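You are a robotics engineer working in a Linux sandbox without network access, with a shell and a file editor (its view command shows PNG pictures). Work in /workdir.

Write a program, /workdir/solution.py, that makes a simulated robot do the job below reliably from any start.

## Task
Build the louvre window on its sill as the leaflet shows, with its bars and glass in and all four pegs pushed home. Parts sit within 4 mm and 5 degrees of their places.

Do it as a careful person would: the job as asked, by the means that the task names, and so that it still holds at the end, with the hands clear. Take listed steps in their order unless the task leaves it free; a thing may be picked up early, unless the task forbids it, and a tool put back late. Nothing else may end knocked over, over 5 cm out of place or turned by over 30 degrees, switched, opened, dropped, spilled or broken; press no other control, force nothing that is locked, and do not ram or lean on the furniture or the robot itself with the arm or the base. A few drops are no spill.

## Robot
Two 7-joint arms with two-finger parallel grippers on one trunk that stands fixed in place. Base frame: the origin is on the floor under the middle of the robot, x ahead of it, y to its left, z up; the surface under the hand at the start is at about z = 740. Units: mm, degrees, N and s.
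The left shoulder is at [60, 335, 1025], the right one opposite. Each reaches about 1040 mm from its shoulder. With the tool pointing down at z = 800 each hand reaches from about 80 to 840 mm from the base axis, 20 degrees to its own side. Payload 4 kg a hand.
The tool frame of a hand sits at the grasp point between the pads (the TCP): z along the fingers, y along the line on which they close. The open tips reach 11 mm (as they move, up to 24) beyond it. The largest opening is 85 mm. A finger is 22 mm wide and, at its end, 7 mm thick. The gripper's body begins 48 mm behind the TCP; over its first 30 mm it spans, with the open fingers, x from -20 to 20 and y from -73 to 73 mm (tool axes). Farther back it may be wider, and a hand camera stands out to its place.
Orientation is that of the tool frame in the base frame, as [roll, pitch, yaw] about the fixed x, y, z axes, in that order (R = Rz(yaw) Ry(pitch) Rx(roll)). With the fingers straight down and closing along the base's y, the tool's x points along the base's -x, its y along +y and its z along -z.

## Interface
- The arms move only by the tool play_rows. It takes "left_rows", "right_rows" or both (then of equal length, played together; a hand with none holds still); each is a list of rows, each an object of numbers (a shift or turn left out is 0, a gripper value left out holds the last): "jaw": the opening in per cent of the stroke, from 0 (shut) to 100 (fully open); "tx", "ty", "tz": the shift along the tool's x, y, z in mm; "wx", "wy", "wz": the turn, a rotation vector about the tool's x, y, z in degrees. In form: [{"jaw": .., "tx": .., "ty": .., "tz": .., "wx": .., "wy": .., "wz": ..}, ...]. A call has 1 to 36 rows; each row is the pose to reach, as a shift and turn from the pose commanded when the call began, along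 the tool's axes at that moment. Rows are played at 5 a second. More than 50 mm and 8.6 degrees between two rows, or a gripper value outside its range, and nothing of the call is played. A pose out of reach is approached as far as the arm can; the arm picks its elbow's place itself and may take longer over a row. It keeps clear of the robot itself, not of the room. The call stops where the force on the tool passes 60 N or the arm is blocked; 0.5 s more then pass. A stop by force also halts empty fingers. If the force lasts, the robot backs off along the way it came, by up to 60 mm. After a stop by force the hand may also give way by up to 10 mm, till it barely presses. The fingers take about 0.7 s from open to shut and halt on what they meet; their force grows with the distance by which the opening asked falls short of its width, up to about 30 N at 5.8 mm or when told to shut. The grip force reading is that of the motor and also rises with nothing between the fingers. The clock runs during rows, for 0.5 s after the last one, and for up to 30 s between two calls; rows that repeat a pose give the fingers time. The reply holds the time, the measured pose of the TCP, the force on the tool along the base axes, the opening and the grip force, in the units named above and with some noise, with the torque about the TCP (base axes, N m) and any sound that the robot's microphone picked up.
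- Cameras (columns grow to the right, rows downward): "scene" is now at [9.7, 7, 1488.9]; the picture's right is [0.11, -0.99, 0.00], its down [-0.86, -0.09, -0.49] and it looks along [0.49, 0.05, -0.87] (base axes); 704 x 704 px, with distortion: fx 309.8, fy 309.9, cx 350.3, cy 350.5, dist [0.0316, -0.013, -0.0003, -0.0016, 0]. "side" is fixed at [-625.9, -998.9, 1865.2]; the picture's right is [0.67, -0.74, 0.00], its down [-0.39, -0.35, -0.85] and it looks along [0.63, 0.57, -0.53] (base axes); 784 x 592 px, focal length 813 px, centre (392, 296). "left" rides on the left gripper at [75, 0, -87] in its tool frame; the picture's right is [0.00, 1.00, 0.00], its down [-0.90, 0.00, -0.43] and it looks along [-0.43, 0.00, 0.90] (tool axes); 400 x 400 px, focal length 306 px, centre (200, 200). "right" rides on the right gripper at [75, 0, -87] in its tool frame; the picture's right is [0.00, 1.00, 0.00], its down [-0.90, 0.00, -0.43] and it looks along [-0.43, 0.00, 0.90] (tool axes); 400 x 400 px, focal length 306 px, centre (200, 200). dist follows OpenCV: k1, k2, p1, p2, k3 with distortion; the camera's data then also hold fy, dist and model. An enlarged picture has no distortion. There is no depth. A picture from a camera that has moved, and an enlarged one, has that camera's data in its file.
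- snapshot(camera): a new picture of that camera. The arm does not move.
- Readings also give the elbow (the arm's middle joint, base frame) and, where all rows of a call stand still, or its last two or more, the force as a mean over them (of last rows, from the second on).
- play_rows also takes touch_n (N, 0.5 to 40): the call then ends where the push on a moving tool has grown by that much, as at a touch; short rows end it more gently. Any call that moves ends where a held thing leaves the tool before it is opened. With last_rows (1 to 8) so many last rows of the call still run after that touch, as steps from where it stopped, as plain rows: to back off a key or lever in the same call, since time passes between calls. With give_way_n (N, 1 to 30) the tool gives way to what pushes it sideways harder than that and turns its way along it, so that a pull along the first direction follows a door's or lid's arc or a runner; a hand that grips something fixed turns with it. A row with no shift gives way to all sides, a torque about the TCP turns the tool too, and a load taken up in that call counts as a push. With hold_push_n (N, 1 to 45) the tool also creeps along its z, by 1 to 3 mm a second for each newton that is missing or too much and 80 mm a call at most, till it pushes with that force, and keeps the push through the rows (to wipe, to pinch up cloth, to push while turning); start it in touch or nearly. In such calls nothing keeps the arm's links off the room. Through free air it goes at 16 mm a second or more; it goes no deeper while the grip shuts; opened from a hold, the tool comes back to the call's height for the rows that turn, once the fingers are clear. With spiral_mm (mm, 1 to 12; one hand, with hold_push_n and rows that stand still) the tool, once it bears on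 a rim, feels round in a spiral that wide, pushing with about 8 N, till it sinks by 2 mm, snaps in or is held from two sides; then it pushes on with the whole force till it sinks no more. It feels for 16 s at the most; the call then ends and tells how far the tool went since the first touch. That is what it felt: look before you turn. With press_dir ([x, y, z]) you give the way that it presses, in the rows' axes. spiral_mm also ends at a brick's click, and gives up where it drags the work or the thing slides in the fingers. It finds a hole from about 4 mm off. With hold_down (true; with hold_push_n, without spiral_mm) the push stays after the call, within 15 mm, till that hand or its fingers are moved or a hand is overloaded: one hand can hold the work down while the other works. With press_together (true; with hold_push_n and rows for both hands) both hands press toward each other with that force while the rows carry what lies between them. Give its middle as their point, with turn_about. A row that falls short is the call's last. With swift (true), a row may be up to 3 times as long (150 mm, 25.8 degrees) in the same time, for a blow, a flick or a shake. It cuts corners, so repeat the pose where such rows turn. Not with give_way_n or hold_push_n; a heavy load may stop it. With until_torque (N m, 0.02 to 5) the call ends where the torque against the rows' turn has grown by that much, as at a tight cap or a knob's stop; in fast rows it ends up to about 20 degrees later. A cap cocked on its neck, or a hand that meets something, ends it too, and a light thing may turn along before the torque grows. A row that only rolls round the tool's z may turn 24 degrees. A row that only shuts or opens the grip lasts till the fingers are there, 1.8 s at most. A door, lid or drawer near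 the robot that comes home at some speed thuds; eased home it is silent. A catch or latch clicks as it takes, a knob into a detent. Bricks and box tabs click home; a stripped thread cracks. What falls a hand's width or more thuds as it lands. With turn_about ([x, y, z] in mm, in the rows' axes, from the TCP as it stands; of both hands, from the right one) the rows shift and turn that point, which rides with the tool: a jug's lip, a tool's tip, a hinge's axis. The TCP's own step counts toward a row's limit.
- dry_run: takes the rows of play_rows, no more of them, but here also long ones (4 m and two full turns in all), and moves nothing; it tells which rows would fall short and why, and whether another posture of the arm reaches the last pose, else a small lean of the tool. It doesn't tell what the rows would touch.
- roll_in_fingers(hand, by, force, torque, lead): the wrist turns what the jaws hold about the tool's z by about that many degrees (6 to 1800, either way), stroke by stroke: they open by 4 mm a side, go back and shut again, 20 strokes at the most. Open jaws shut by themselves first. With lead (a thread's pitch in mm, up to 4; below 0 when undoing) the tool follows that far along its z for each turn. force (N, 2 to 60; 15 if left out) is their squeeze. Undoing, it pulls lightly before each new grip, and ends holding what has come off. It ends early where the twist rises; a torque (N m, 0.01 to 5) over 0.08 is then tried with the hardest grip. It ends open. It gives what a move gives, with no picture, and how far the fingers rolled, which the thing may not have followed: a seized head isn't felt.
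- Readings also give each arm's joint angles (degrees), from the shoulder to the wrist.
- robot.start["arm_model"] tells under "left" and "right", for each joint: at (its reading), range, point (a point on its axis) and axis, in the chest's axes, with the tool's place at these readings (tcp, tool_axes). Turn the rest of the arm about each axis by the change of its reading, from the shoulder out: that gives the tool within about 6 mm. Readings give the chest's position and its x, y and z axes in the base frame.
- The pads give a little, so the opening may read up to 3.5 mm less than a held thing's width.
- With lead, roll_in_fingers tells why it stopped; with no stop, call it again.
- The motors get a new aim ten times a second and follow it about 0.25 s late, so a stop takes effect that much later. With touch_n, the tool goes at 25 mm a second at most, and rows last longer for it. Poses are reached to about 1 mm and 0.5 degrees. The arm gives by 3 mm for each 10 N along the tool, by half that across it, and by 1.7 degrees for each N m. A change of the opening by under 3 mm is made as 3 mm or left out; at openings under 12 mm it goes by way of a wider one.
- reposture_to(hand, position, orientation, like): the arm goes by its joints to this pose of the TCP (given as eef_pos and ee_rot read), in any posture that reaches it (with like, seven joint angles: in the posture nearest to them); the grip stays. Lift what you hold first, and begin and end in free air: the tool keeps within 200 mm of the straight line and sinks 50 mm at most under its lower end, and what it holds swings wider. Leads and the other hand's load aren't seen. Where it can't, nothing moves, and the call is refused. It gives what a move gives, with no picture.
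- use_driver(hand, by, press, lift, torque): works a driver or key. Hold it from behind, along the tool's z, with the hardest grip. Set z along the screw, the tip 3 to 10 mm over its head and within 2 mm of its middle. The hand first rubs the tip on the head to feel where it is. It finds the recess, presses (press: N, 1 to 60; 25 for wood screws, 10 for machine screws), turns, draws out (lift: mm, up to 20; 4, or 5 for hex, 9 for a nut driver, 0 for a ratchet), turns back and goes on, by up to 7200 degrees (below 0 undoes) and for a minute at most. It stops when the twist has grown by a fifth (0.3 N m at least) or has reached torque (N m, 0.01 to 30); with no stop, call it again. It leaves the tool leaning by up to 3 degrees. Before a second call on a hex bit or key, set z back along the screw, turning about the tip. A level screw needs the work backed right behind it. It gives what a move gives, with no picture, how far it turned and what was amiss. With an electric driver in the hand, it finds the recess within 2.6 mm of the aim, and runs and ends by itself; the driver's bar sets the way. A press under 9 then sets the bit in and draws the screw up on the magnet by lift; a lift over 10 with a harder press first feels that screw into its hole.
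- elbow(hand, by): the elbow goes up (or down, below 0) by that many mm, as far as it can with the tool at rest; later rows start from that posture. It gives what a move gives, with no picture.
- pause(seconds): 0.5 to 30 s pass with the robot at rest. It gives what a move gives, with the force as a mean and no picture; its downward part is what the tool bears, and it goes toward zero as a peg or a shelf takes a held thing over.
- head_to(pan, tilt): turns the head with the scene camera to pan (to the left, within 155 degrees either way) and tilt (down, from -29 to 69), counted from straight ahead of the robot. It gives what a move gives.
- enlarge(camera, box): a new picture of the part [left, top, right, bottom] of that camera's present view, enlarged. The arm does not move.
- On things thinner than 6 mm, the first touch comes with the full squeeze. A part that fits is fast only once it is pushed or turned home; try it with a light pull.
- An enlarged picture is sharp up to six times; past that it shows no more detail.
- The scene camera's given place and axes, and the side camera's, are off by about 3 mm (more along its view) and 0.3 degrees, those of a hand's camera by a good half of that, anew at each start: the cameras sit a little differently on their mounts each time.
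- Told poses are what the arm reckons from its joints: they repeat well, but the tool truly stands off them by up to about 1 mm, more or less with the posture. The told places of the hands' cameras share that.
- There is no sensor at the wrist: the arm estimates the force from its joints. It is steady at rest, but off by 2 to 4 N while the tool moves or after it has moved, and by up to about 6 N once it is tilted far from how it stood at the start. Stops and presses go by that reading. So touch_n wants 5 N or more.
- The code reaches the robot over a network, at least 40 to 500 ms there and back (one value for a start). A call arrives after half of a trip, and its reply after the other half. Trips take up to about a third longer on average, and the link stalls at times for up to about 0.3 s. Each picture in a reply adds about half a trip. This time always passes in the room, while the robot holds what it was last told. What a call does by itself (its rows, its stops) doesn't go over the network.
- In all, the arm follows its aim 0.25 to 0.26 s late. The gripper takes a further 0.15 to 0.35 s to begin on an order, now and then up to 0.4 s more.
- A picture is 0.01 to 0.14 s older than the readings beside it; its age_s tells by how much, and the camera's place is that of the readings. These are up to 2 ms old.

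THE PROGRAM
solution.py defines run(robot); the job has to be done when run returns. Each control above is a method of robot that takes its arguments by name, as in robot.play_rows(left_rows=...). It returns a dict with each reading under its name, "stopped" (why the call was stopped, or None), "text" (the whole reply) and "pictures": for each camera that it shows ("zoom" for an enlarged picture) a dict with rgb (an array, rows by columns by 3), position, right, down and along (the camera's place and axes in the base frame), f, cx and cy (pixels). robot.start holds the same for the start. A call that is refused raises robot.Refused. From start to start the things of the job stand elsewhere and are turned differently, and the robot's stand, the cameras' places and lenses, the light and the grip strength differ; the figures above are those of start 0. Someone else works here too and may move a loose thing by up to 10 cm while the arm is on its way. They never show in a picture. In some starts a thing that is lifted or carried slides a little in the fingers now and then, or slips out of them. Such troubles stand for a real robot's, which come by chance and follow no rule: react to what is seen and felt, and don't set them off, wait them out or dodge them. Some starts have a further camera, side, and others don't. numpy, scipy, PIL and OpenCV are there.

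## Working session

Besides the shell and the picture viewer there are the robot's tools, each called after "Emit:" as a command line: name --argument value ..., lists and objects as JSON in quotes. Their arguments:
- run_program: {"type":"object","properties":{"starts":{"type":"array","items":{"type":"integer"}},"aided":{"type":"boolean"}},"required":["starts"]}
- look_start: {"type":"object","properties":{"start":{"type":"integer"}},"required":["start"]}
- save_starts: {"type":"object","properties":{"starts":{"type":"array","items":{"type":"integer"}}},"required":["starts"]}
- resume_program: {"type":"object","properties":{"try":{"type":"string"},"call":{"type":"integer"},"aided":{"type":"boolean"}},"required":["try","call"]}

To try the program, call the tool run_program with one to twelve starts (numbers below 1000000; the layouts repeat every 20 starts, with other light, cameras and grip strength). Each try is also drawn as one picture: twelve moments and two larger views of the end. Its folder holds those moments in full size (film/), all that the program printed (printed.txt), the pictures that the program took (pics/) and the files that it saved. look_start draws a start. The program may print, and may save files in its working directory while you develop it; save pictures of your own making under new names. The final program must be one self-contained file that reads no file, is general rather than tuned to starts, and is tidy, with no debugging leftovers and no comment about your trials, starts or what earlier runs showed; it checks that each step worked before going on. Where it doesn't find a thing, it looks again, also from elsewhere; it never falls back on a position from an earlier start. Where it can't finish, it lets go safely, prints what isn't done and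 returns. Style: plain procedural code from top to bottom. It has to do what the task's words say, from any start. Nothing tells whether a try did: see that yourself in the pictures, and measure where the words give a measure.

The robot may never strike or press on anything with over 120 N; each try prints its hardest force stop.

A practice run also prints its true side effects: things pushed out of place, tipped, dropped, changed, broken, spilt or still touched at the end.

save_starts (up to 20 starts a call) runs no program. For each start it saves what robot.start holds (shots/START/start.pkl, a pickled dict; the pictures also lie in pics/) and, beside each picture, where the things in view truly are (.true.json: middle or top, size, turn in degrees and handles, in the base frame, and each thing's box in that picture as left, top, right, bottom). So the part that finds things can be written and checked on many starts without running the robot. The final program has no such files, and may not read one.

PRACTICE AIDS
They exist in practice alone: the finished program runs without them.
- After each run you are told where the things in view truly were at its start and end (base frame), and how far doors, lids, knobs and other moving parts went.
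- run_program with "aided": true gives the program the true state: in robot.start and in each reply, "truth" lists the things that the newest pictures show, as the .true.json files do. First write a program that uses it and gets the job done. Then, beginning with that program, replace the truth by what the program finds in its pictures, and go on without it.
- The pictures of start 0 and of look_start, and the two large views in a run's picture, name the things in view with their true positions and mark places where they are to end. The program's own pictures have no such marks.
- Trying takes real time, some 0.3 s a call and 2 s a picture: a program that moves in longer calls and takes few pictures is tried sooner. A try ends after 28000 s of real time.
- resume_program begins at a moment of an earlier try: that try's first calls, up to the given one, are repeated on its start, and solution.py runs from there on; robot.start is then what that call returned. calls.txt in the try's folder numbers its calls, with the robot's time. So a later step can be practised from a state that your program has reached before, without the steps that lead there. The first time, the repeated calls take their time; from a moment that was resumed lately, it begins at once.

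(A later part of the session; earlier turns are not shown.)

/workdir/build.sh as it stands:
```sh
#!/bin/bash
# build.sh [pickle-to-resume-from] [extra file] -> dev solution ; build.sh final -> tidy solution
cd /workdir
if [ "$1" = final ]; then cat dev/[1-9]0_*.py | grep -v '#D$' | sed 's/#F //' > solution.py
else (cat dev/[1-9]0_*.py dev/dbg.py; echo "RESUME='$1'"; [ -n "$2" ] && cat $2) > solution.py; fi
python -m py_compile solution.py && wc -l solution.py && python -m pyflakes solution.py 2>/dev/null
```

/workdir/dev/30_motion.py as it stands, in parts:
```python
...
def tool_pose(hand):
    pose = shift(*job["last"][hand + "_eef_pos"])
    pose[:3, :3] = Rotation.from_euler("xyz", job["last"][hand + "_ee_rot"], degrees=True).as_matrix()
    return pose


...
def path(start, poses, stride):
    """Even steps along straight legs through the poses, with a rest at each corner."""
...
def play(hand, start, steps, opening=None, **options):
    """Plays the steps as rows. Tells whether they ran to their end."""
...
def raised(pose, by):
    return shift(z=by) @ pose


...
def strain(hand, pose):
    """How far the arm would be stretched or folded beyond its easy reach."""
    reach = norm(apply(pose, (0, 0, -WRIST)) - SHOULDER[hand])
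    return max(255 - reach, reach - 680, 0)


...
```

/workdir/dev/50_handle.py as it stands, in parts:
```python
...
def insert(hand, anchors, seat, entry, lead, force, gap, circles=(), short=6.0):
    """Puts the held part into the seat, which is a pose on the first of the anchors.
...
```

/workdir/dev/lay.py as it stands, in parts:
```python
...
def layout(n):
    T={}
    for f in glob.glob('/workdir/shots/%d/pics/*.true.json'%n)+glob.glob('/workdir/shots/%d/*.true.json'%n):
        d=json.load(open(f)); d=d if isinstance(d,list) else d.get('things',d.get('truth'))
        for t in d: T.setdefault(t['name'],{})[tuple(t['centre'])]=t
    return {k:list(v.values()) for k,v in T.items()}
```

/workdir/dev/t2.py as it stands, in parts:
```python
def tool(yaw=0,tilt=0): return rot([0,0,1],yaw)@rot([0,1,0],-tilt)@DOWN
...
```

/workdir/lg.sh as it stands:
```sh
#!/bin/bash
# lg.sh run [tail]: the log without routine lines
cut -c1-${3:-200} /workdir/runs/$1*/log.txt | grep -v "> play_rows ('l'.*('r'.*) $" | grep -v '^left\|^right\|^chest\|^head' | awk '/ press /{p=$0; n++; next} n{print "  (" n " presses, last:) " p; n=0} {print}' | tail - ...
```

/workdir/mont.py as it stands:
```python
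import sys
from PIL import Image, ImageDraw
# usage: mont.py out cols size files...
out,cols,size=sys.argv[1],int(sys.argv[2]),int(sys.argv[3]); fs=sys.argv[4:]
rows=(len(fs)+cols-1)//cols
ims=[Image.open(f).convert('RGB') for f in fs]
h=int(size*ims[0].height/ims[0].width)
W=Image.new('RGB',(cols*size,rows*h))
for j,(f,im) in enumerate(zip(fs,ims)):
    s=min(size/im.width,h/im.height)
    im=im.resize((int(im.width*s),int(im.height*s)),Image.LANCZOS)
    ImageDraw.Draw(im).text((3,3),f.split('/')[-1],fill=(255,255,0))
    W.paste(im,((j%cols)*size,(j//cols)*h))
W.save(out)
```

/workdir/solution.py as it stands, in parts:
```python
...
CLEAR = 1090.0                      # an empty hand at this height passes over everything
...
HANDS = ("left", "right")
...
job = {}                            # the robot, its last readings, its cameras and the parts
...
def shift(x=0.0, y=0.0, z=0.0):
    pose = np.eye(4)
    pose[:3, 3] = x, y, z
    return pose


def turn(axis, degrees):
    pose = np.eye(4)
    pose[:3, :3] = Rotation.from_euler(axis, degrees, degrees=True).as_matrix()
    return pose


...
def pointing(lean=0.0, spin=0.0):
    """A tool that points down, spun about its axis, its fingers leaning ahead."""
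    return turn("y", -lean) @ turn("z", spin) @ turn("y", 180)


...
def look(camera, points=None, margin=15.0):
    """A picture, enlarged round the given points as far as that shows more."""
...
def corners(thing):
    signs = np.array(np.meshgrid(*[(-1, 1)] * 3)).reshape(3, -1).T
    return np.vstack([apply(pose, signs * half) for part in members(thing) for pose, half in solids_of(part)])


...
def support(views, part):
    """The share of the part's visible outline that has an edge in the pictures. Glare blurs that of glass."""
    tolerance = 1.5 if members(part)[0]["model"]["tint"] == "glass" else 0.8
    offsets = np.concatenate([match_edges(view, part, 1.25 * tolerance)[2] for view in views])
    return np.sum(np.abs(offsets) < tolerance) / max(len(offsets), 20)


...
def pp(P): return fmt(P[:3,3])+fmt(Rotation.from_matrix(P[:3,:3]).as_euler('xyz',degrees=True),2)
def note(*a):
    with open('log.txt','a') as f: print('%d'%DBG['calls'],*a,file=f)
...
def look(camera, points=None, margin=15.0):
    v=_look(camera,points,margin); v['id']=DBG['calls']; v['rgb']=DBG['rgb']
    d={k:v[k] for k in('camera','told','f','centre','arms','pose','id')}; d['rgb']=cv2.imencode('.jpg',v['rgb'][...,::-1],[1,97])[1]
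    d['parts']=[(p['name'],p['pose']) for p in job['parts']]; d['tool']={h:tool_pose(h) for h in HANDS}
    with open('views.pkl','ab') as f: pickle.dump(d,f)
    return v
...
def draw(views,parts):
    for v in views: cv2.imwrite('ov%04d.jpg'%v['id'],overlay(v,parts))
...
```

View /workdir/start0/pics/000_scene.png

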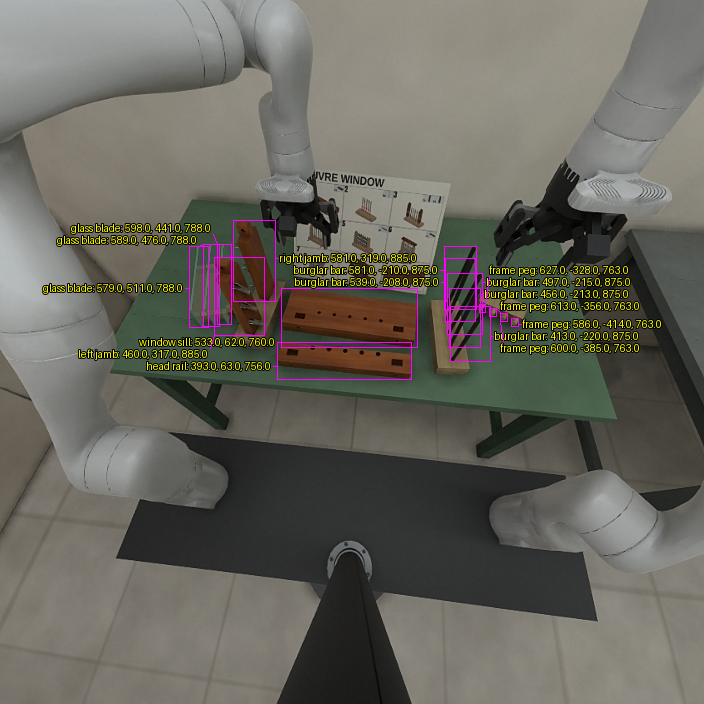

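```bash
cd /workdir; ./lg.sh 035_start47 50 220; sed -n 235,275p runs/035_start47/calls.txt | cut -c1-200
```

```text
164 spot head rail [164] [365.7 46.5 772.0][-0.00 -0.00 -2.48] [-0.1 -0.1 -0.0 -0.0 -0.0 0.0] 0.99
165 spot head rail [165] [365.8 46.5 772.0][-0.00 -0.00 -2.47] [0.1 -0.0 -0.0 -0.0 -0.0 0.0] 1.00
167 spot peg block [167] [454.0 -350.0 777.0][0.00 0.00 29.16] [0.6 -1.0 -0.0 -0.0 0.0 -0.2] 0.96
169 grip peg [-0.3 0.3 -0.0 0.0 -0.0 0.1] [-67.7, 77.6, -87.1, 126.2, 88.7, 68.1, 149.8]
170 aside [0.0 0.0 0.0] roll 0
171 STRAIN right [0.0 28.9 0.0]
175 backed [12.2 -0.1 -2.7] [1.2 -2.0 1.4] [3.1, 58.7, -23.3, 64.5, 22.9, 60.9, 64.1] [417.9, 317.1, 1245.9]
178 sight [177, 178] [-0.6 0.2 -0.5 0.0 0.6 0.2] held [1.00] [1.00 0.00] anchors [0.98 1.00] ['[-0.1 0.4 -0.3]', '[-0.0 0.0 -0.0]']
179 lined [-0.50 0.29 -0.01] [-0.26 -0.37 0.14] [39.2, 65.6, -46.8, 67.4, 63.4, 66.0, 85.3]
179 in [-35.50 0.15 -0.33 -0.26 -0.37 0.14] [0.4 -0.1 -0.4]
180    > play_rows ('r', '[464.0 189.7 775.8]', '[-0.2 0.3 -2.4]', 14.3) stopped in row 11 (right hand): TOUCH
181 in [-22.44 0.28 -0.70 -0.26 -0.17 0.24] [-0.5 -0.3 -1.3]
  (8 presses, last:) 188 press [0.9 0.0 0.4 5.9 0.3 -0.1] [-5.7 -0.2 -1.4 12.5 -2.8 1.0] [9.6 -1.1 -2.1 -15.0 -1.7 0.8] [-179.2, 0.0, -91.4] [-179.6, 13.9, 179.8]
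189 eased 5.0 of 0.0 [1.0 0.0 0.3 5.8 0.3 -0.6] [-0.4 -0.4 0.4 0.4 2.4 -1.9] [38.4, 66.6, -46.5, 64.5, 62.6, 66.1, 89.0]
195 spot sill [195] [585.0 47.8 780.0][0.00 0.00 -1.49] [0.4 0.1 0.0 0.0 -0.0 -0.2] 0.97
195 inspect peg 195 [-38.7 -0.1 0.3 -0.0 0.0 0.5] [0.65 1.00]
195 ==== SAVE peg1_1 call 195
196 spot head rail [196] [365.6 46.4 772.0][-0.00 -0.00 -2.48] [-0.1 -0.1 -0.0 -0.0 -0.0 -0.0] 0.99
197 spot head rail [197] [365.8 46.5 772.0][-0.00 -0.00 -2.47] [0.1 0.1 -0.0 -0.0 -0.0 0.0] 1.00
201 backed [12.9 0.1 -2.5] [0.6 -0.8 0.4] [3.2, 59.0, -23.5, 63.7, 23.1, 61.6, 64.2] [418.9, 316.0, 1243.9]
  (23 presses, last:) 225 press [1.3 -0.1 0.7 47.5 -0.5 1.0] [-12.8 -2.9 -6.3 26.4 -8.6 3.7] [23.9 0.4 -0.3 -31.1 -2.1 4.2] [-178.3, 0.2, -91.5] [160.1, 16.5, 173.6]
226 eased 46.2 of 44.7 [1.5 -0.2 0.3 46.0 0.2 0.3] [2.8 -0.7 -0.7 -3.2 -0.7 1.9] [34.1, 56.1, -32.2, 86.7, 70.2, 30.8, 68.8]
231 spot sill [231] [585.8 47.9 780.0][0.00 -0.00 -1.99] [0.8 0.2 0.0 0.0 -0.0 -0.5] 0.95
231 inspect peg 231 [-0.6 -0.0 -0.1 -0.0 -0.0 -0.0] [1.00]
231 ==== SAVE peg2_0 call 231
232 spot head rail [232] [365.6 46.4 772.0][-0.00 -0.00 -2.48] [-0.1 -0.1 -0.0 -0.0 -0.0 -0.0] 0.99
233 spot head rail [233] [365.8 46.5 772.0][-0.00 -0.00 -2.47] [0.1 0.1 -0.0 -0.0 -0.0 0.0] 1.00
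235 spot peg block [235] [453.9 -350.6 777.0][0.00 0.00 28.64] [-0.4 -0.5 -0.0 -0.0 0.0 -0.5] 0.88
237 grip peg [-0.4 -0.4 -0.6 -0.0 -0.0 -0.2] [-64.5, 70.6, -81.7, 130.4, 89.0, 60.0, 142.3]
238 aside [0.0 0.0 0.0] roll 0
243    > play_rows ('l', '[656.4 -83.2 783.9]', '[0.2 -2.1 0.8]', 0.0) stopped in row 9 (left hand): TOUCH
244 backed [13.2 -0.7 -2.4] [-0.2 -2.2 0.6] [13.1, 68.6, -31.4, 51.9, 4.8, 52.2, 66.5] [442.0, 247.1, 1182.0]
247 sight [246, 247] [-0.6 -0.2 -0.0 0.0 0.5 0.1] held [1.00] [1.00 0.00] anchors [1.00 1.00] ['[-0.3 0.2 -0.7]', '[0.0 0.1 -0.0]']
249 lined [0.13 0.23 -0.20] [0.08 -0.02 -0.33] [9.5, 46.8, -43.5, 115.2, 74.0, 41.6, 73.7]
249 in [-34.87 0.52 -0.21 0.08 -0.02 -0.33] [-0.3 0.0 -0.1]
250    > play_rows ('r', '[459.5 -86.2 777.3]', '[1.5 1.1 -1.0]', 14.3) stopped in row 11 (right hand): TOUCH
251 in [-20.31 0.53 -0.28 -0.02 0.18 -0.25] [1.5 1.0 -1.0]
  (5 presses, last:) 255 press [1.4 1.1 -0.3 3.0 -1.6 0.3] [-4.5 -1.4 0.6 7.7 0.9 0.2] [7.7 0.0 -2.0 -14.6 -3.5 2.8] [-179.4, -27.1, -91.8] [-179.8, 14.0, 177.7]
256 eased 1.7 of 0.0 [1.5 1.1 -0.3 3.0 -1.8 0.0] [0.3 1.7 1.6 0.5 -2.2 -1.4] [8.2, 47.6, -43.4, 112.7, 72.7, 42.0, 77.6]
262 spot sill [262] [576.9 51.6 780.0][0.00 -0.00 0.77] [-9.0 3.4 -0.0 -0.0 0.0 2.8] 0.38
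263 spot sill [263] [556.2 56.1 780.0][0.00 -0.00 9.60] [-29.8 7.1 -0.0 -0.0 -0.0 11.6] 0.89
264 spot sill [264] [556.4 56.2 780.0][0.00 -0.00 9.61] [0.2 0.1 0.0 0.0 -0.0 0.0] 0.96
265 spot sill [265] [556.3 56.1 780.0][0.00 -0.00 9.61] [-0.1 0.0 -0.0 0.0 -0.0 0.0] 0.96
265 inspect peg 265 [-42.6 9.8 -0.2 -0.0 -0.0 -12.1] [0.42 0.71 0.55 0.60 0.54 0.46 0.49]
266 spot peg block [266] [452.9 -349.9 777.0][0.00 0.00 28.86] [-0.5 1.1 -0.0 0.0 -0.0 0.2] 0.94
267 spot peg block [267] [452.9 -349.8 777.0][0.00 -0.00 28.84] [0.1 0.0 -0.0 0.0 -0.0 -0.0] 0.99
268 stray peg 268 0.42857142857142855
268 GAVE UP cannot find the peg
268 time_s: 556.9
268 ==== SAVE trouble268 call 268
235 491.9 s enlarge
236 493.8 s play_rows
237 497.0 s play_rows
238 498.7 s play_rows
239 502.2 s play_rows
240 508.9 s play_rows
241 514.8 s play_rows
242 517.4 s play_rows
243 520.1 s play_rows
244 521.5 s pause
245 522.9 s play_rows
246 523.3 s enlarge
247 523.9 s enlarge
248 526.0 s play_rows
249 527.3 s play_rows
250 530.5 s play_rows
251 531.9 s pause
252 533.2 s play_rows
253 534.6 s play_rows
254 535.9 s play_rows
255 537.2 s play_rows
256 540.0 s play_rows
257 541.5 s play_rows
258 543.0 s play_rows
259 545.8 s play_rows
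260 551.9 s play_rows
261 556.9 s play_rows
262 557.3 s enlarge
263 558.1 s enlarge
264 559.3 s enlarge
265 560.1 s enlarge
266 561.2 s enlarge
267 562.3 s enlarge
268 563.1 s enlarge
269 563.8 s enlarge
270 564.5 s enlarge
271 565.1 s enlarge
```

```bash
cd /workdir; ./lg.sh 035_start41 50 220; cat dev/lay.py; python - <<'E'
import sys; sys.path.insert(0,'/workdir/dev')
from lay import *
for n in range(20):
    L=layout(n)
    print(n, str(L)[:100]); break
E
```

```text
  (14 presses, last:) 344 press [0.9 -0.5 1.1 8.6 1.0 -0.3] [-11.9 0.8 -5.7 26.0 -8.9 3.0] [21.5 -2.3 -0.5 -29.0 -0.4 1.4] [-178.4, -0.2, -90.6] [159.9, 16.9, 174.3]
345 eased 7.7 of 8.7 [1.1 -0.5 0.9 7.3 1.3 -0.6] [3.8 0.1 -1.9 -4.8 0.9 -0.5] [38.8, 55.1, -28.3, 86.6, 67.9, 29.1, 67.8]
350 spot sill [350] [571.5 65.0 780.0][0.00 0.00 -0.98] [0.7 -0.0 0.0 0.0 0.0 -0.4] 0.92
350 inspect peg 350 [-2.8 0.1 -0.2 -0.0 -0.0 -0.0] [1.00]
350 ==== SAVE peg1_6 call 350
351 spot head rail [351] [369.3 64.1 772.0][-0.00 -0.00 -0.49] [-0.1 -0.0 -0.0 -0.0 -0.0 0.0] 1.00
352 spot head rail [352] [369.4 64.1 772.0][0.00 -0.00 -0.49] [0.1 0.0 -0.0 0.0 0.0 -0.0] 1.00
356 backed [11.9 0.4 -2.8] [1.4 0.4 -1.0] [3.5, 56.0, -18.1, 68.8, 17.7, 58.2, 67.4] [407.1, 315.1, 1262.0]
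  (15 presses, last:) 372 press [1.0 -0.1 0.9 9.1 1.0 0.0] [-15.4 -1.1 -6.4 27.3 -9.2 2.3] [25.6 -1.5 -1.6 -31.1 -0.4 2.0] [-178.5, 0.0, -90.8] [159.9, 16.7, 174.0]
373 eased 8.1 of 8.8 [1.3 -0.1 1.0 7.7 0.9 0.0] [0.4 -0.4 -0.8 -3.5 0.3 -2.1] [39.5, 54.9, -27.1, 86.3, 66.4, 28.7, 68.4]
378 spot sill [378] [572.0 65.1 780.0][0.00 0.00 -1.24] [0.5 0.1 0.0 0.0 0.0 -0.3] 0.94
378 inspect peg 378 [-2.5 0.1 -0.2 -0.0 -0.0 -0.0] [1.00]
378 ==== SAVE peg2_0 call 378
379 spot head rail [379] [369.4 64.1 772.0][0.00 -0.00 -0.50] [0.1 -0.0 -0.0 0.0 -0.0 -0.0] 1.00
380 spot head rail [380] [369.4 64.1 772.0][0.00 -0.00 -0.50] [-0.0 0.0 -0.0 0.0 0.0 -0.0] 1.00
382 spot peg block [382] [410.9 -368.9 777.0][-0.00 -0.00 -26.39] [-0.1 -0.1 -0.0 0.0 0.0 0.2] 0.96
384 grip peg [-0.2 -0.1 -0.1 -0.1 -0.1 -0.1] [-2.6, 42.0, -34.2, 130.1, 70.8, 48.3, 65.5]
385 aside [0.0 0.0 0.0] roll -19
390 backed [12.1 -1.4 -2.3] [1.5 1.1 -1.6] [17.8, 65.2, -24.1, 53.0, 5.4, 55.1, 61.9] [424.1, 218.9, 1203.0]
393 sight [392, 393] [-0.1 0.1 -0.5 0.0 0.8 0.1] held [0.99] [0.99 0.00] anchors [0.98 1.00] ['[-0.2 -0.5 -0.5]', '[-0.1 -0.1 -0.1]']
396 lined [0.46 0.75 0.37] [-0.03 0.08 -0.22] [17.4, 43.5, -35.1, 115.5, 69.5, 36.0, 75.2]
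396 in [-34.56 0.95 0.44 -0.03 0.08 -0.22] [-2.9 0.3 -2.4]
397 in [3.55 0.98 0.44 -0.03 0.08 -0.22] [-3.6 1.3 -3.2]
  (4 presses, last:) 400 press [0.0 -0.1 0.1 8.8 -0.6 0.2] [-0.1 0.1 -0.1 1.6 1.3 0.4] [0.0 0.2 0.0 -3.0 -0.9 0.1] [-179.8, -19.4, -91.5] [-179.9, 15.0, 178.8]
401 eased 8.8 of 0.0 [0.0 0.0 0.1 8.8 -0.9 0.2] [0.1 0.1 0.1 -0.8 1.3 1.0] [13.6, 46.4, -35.9, 108.8, 66.6, 38.1, 84.4]
407 spot sill [407] [572.1 65.1 780.0][0.00 0.00 -1.21] [0.1 0.0 0.0 0.0 0.0 0.0] 0.92
407 inspect peg 407 [-9.2 0.1 0.4 0.0 0.0 -0.3] [0.77 0.33 0.40 0.48 0.73 1.00]
407 ==== SAVE peg2_1 call 407
408 spot head rail [408] [369.3 64.0 772.0][-0.00 -0.00 -0.50] [-0.1 -0.1 -0.0 -0.0 -0.0 0.0] 0.99
409 spot head rail [409] [369.4 64.1 772.0][0.00 -0.00 -0.50] [0.1 0.1 -0.0 0.0 0.0 0.0] 1.00
413 backed [12.2 -0.6 -1.9] [0.1 0.8 -0.1] [17.4, 65.3, -25.1, 53.0, 6.5, 55.2, 61.4] [425.9, 222.0, 1202.8]
  (15 presses, last:) 429 press [2.6 1.4 0.8 19.9 -0.5 0.7] [-25.3 -5.7 -5.6 21.9 -3.6 3.1] [35.6 -3.2 -4.7 -35.3 -2.1 6.3] [-177.3, -19.5, -90.9] [-179.8, 17.6, -180.0]
430 eased 17.3 of 15.2 [2.9 1.1 0.3 18.5 -0.3 0.4] [2.1 0.4 -1.5 -1.2 -1.4 0.8] [16.7, 44.7, -33.9, 113.4, 77.0, 36.7, 71.6]
435 spot sill [435] [573.5 65.7 780.0][0.00 0.00 -0.42] [1.4 0.6 0.0 0.0 -0.0 0.8] 0.85
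435 inspect peg 435 [-0.1 0.2 -0.0 -0.0 -0.0 -0.0] [1.00]
435 ==== SAVE glass_blade1_0 call 435
437 spot rack of glass [437] [479.1 462.0 750.0][-0.00 0.00 -14.10] [0.2 -0.4 -0.0 0.0 -0.0 0.1] 0.98
439 grip glass blade [-0.0 -0.2 -0.1 0.2 -0.1 0.0] [-26.8, 35.6, -19.3, 108.9, 18.4, 38.5, 10.4]
445 sight [444, 445] [-0.8 -0.9 2.3 -0.1 0.1 0.0] held [0.96] [1.00 0.93] anchors [0.71 0.91 0.22 0.97 0.00 0.84] ['[1.0 -0.1 -0.0]', '[0.3 -0.0 -0.5]']
447 lined [-0.20 -0.03 -0.23] [-0.05 -0.26 0.04] [18.1, 27.8, -37.5, 115.2, 68.7, 42.5, -12.6]
447 in [-0.29 -0.03 76.40 -0.05 -0.26 0.04] [1.1 2.6 -0.8]
449 in [-0.50 0.16 -3.15 -0.05 -0.26 0.04] [-0.9 2.3 1.4]
453 spot sill [453] [573.4 65.6 780.0][0.00 0.00 -0.41] [-0.1 -0.0 0.0 -0.0 -0.0 0.0] 0.85
453 inspect glass blade 453 [-0.5 0.4 -0.0 -0.0 -0.2 0.0] [0.54]
454 spot rack of glass [454] [479.8 462.0 750.0][-0.00 0.00 -14.14] [0.6 0.2 -0.0 -0.0 0.0 -0.0] 0.61
455 spot rack of glass [455] [479.1 462.4 750.0][-0.00 0.00 -14.18] [-0.8 0.1 0.0 -0.0 0.0 -0.0] 0.68
456 stray glass blade 456 0.2
456 GAVE UP cannot find the glass blade
456 time_s: 874.1
456 ==== SAVE trouble456 call 456
import json,glob
def layout(n):
    T={}
    for f in glob.glob('/workdir/shots/%d/pics/*.true.json'%n)+glob.glob('/workdir/shots/%d/*.true.json'%n):
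        d=json.load(open(f)); d=d if isinstance(d,list) else d.get('things',d.get('truth'))
        for t in d: T.setdefault(t['name'],{})[tuple(t['centre'])]=t
    return {k:list(v.values()) for k,v in T.items()}
0 {'window sill': [{'name': 'window sill', 'centre': [533.0, 62.0, 760.0], 'size': [370.0, 124.0, 40.0
```

```bash
cd /workdir; ls runs/035_start47/ov02[5-7]*; python mont.py /tmp/a.png 2 700 runs/035_start47/ov0265.jpg runs/035_start47/ov0231.jpg; cat runs/035_start47/printed.txt | tail -20
```

```text
runs/035_start47/ov0262.jpg
runs/035_start47/ov0265.jpg
runs/035_start47/ov0268.jpg
runs/035_start47/ov0269.jpg
runs/035_start47/ov0270.jpg
runs/035_start47/ov0271.jpg
Stopping, as cannot find the peg.
Not in place: head rail, glass blade, glass blade, glass blade, peg, peg, peg.
```

View /tmp/a.png

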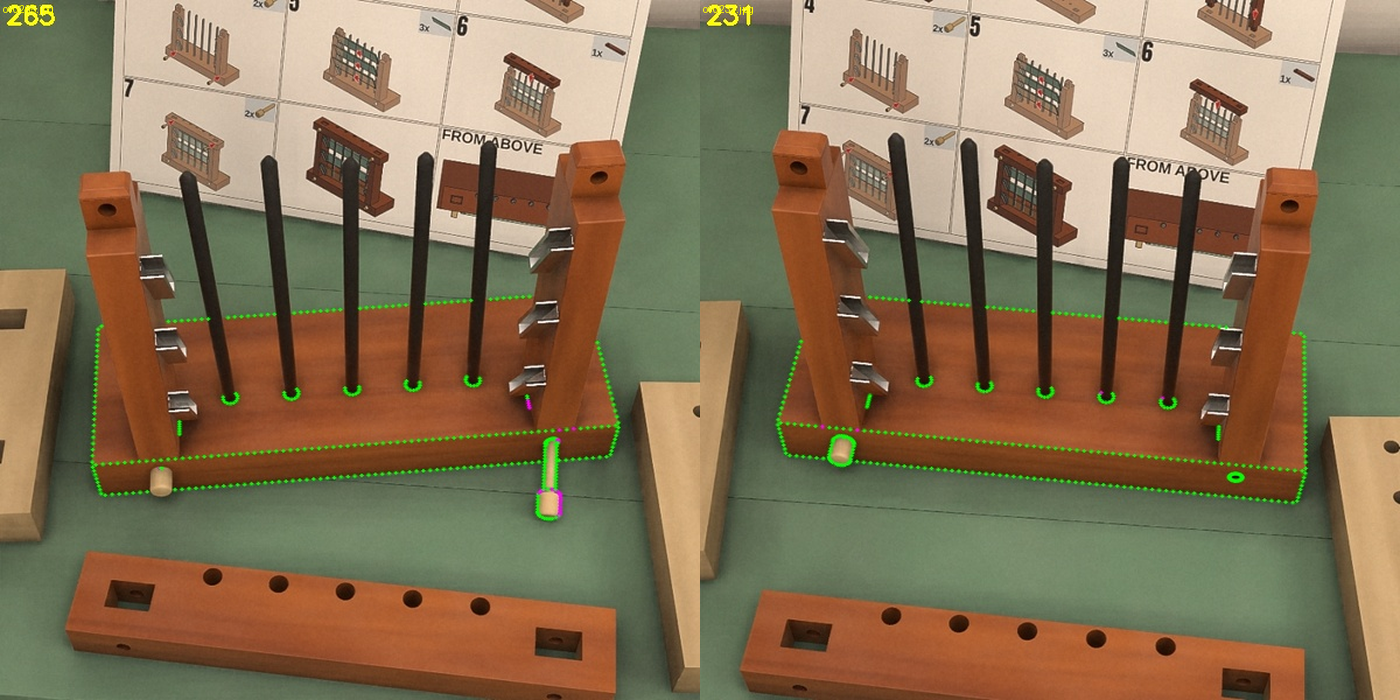

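```bash
cd /workdir; cat > /tmp/hook1.py <<'E'

def dev_hook():
    sill=job['sill']
    def check(tag):
        v=[look("scene", np.vstack([corners(sill), corners(sill)+(0,0,350)]), 120)]
        note(tag,'support %.2f'%support(v,sill),pp(tool_pose('left')),job['last']['left_elbow'],job['last']['left_force'],pp(tool_pose('right')),job['last']['right_force']); draw(v,[sill])
    check('start')
    for hand,side in zip(HANDS,(1,-1)):
        goal = shift(450, 410 * side, 1180) @ pointing(0, 30 * side)
        def old(pose):
            pose = raised(pose, max(CLEAR - pose[2, 3], 0))
            tipped = [pose @ turn("y", angle) for angle in (0, 15, -15, 30, -30,45,-45)]
            return min(tipped, key=lambda tool: strain(hand, tool) + 999 * (tool[2, 2] > -0.45))
        start=tool_pose(hand)
        steps=path(start,[old(start),old(goal),goal],40.0)
        for i in range(0,len(steps),3):
            play(hand,tool_pose(hand),steps[i:i+3])
            check('%s %d'%(hand,i))
    raise SystemExit
E
grep -n "def aloft" -A10 bak2/30_motion.py; ./build.sh /workdir/runs/035_start47/job_peg2_0.pkl /tmp/hook1.py; sed -i 's/^    raise SystemExit$/    raise Trouble("end of test")/' solution.py
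```

```text
147:def aloft(hand, pose, height):
148-    """The tool's pose, raised to that height. An empty hand is tipped between its fingers as its reach requires."""
149-    pose = raised(pose, max(height - pose[2, 3], 0))
150-    tipped = [pose @ turn("y", angle) for angle in (0, 15, -15, 30, -30, 45, -45)]
151-    return pose if contents(job[hand]) else min(tipped, key=lambda tool: strain(hand, tool) + 999 * (tool[2, 2] > -0.45))
152-
153-
154-def travel(hand, goal, opening=None, height=CLEAR):
155-    """Goes up, over everything on the table, and down to the goal."""
156-    start = tool_pose(hand)
157-    way = [aloft(hand, pose, height) for pose in (start, goal)]
1388 solution.py
```

Emit:
resume_program --try "035_start47" --call 259

```text
start 47: the program ran to its end; ended at 585 s after 36 calls; force stops 0; side effects: none; picture: runs/037_start47/film.png
truly, at the start (base frame, mm): window sill middle [584.0, 49.0, 760.0], turned -91.0 degrees; left jamb middle [468.0, 301.0, 885.0], turned -84.0 degrees; right jamb middle [586.0, 327.0, 885.0], turned -84.0 degrees; burglar bar middle [375.0, -209.0, 875.0], turned -86.0 degrees; burglar bar middle [418.0, -201.0, 875.0], turned -86.0 degrees; burglar bar middle [459.0, -203.0, 875.0], turned -86.0 degrees; burglar bar middle [501.0, -195.0, 875.0], turned -86.0 degrees; burglar bar middle [543.0, -197.0, 875.0], turned -86.0 degrees; glass blade middle [624.0, 503.0, 788.0], turned 21.0 degrees; glass blade middle [636.0, 470.0, 788.0], turned 21.0 degrees; glass blade middle [649.0, 436.0, 788.0], turned 21.0 degrees; head rail middle [366.0, 47.0, 756.0], turned -92.0 degrees; frame peg middle [421.0, -314.0, 763.0], turned -61.0 degrees; frame peg middle [437.0, -342.0, 763.0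], turned -61.0 degrees; frame peg middle [452.0, -370.0, 763.0], turned -61.0 degrees; frame peg middle [468.0, -397.0, 763.0], turned -61.0 degrees
truly, at the end (base frame, mm): window sill middle [556.0, 57.0, 760.0], turned -80.0 degrees; left jamb middle [500.0, 181.0, 885.0], turned -80.0 degrees; right jamb middle [545.0, -79.0, 885.0], turned -80.0 degrees; burglar bar middle [526.0, 144.0, 877.0], turned -71.0 degrees; burglar bar middle [538.0, 100.0, 877.0], turned -76.0 degrees; burglar bar middle [543.0, 55.0, 877.0], turned -71.0 degrees; burglar bar middle [551.0, 11.0, 877.0], turned -71.0 degrees; burglar bar middle [561.0, -29.0, 877.0], turned -71.0 degrees; glass blade middle [624.0, 503.0, 788.0], turned 21.0 degrees; glass blade middle [636.0, 470.0, 788.0], turned 21.0 degrees; glass blade middle [649.0, 436.0, 788.0], turned 21.0 degrees; head rail middle [366.0, 47.0, 756.0], turned -92.0 degrees; frame peg middle [421.0, -314.0, 763.0], turned -61.0 degrees; frame peg middle [437.0, -342.0, 763.0], turned -61.0 degrees; frame peg middle [497.0, -90.0, 759.0], turned -91.0 degrees; frame peg middle [488.0, 186.0, 765.0], turned -81.0 degrees
Stopping, as end of test.
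Not in place: head rail, glass blade, glass blade, glass blade, peg, peg, peg.
```

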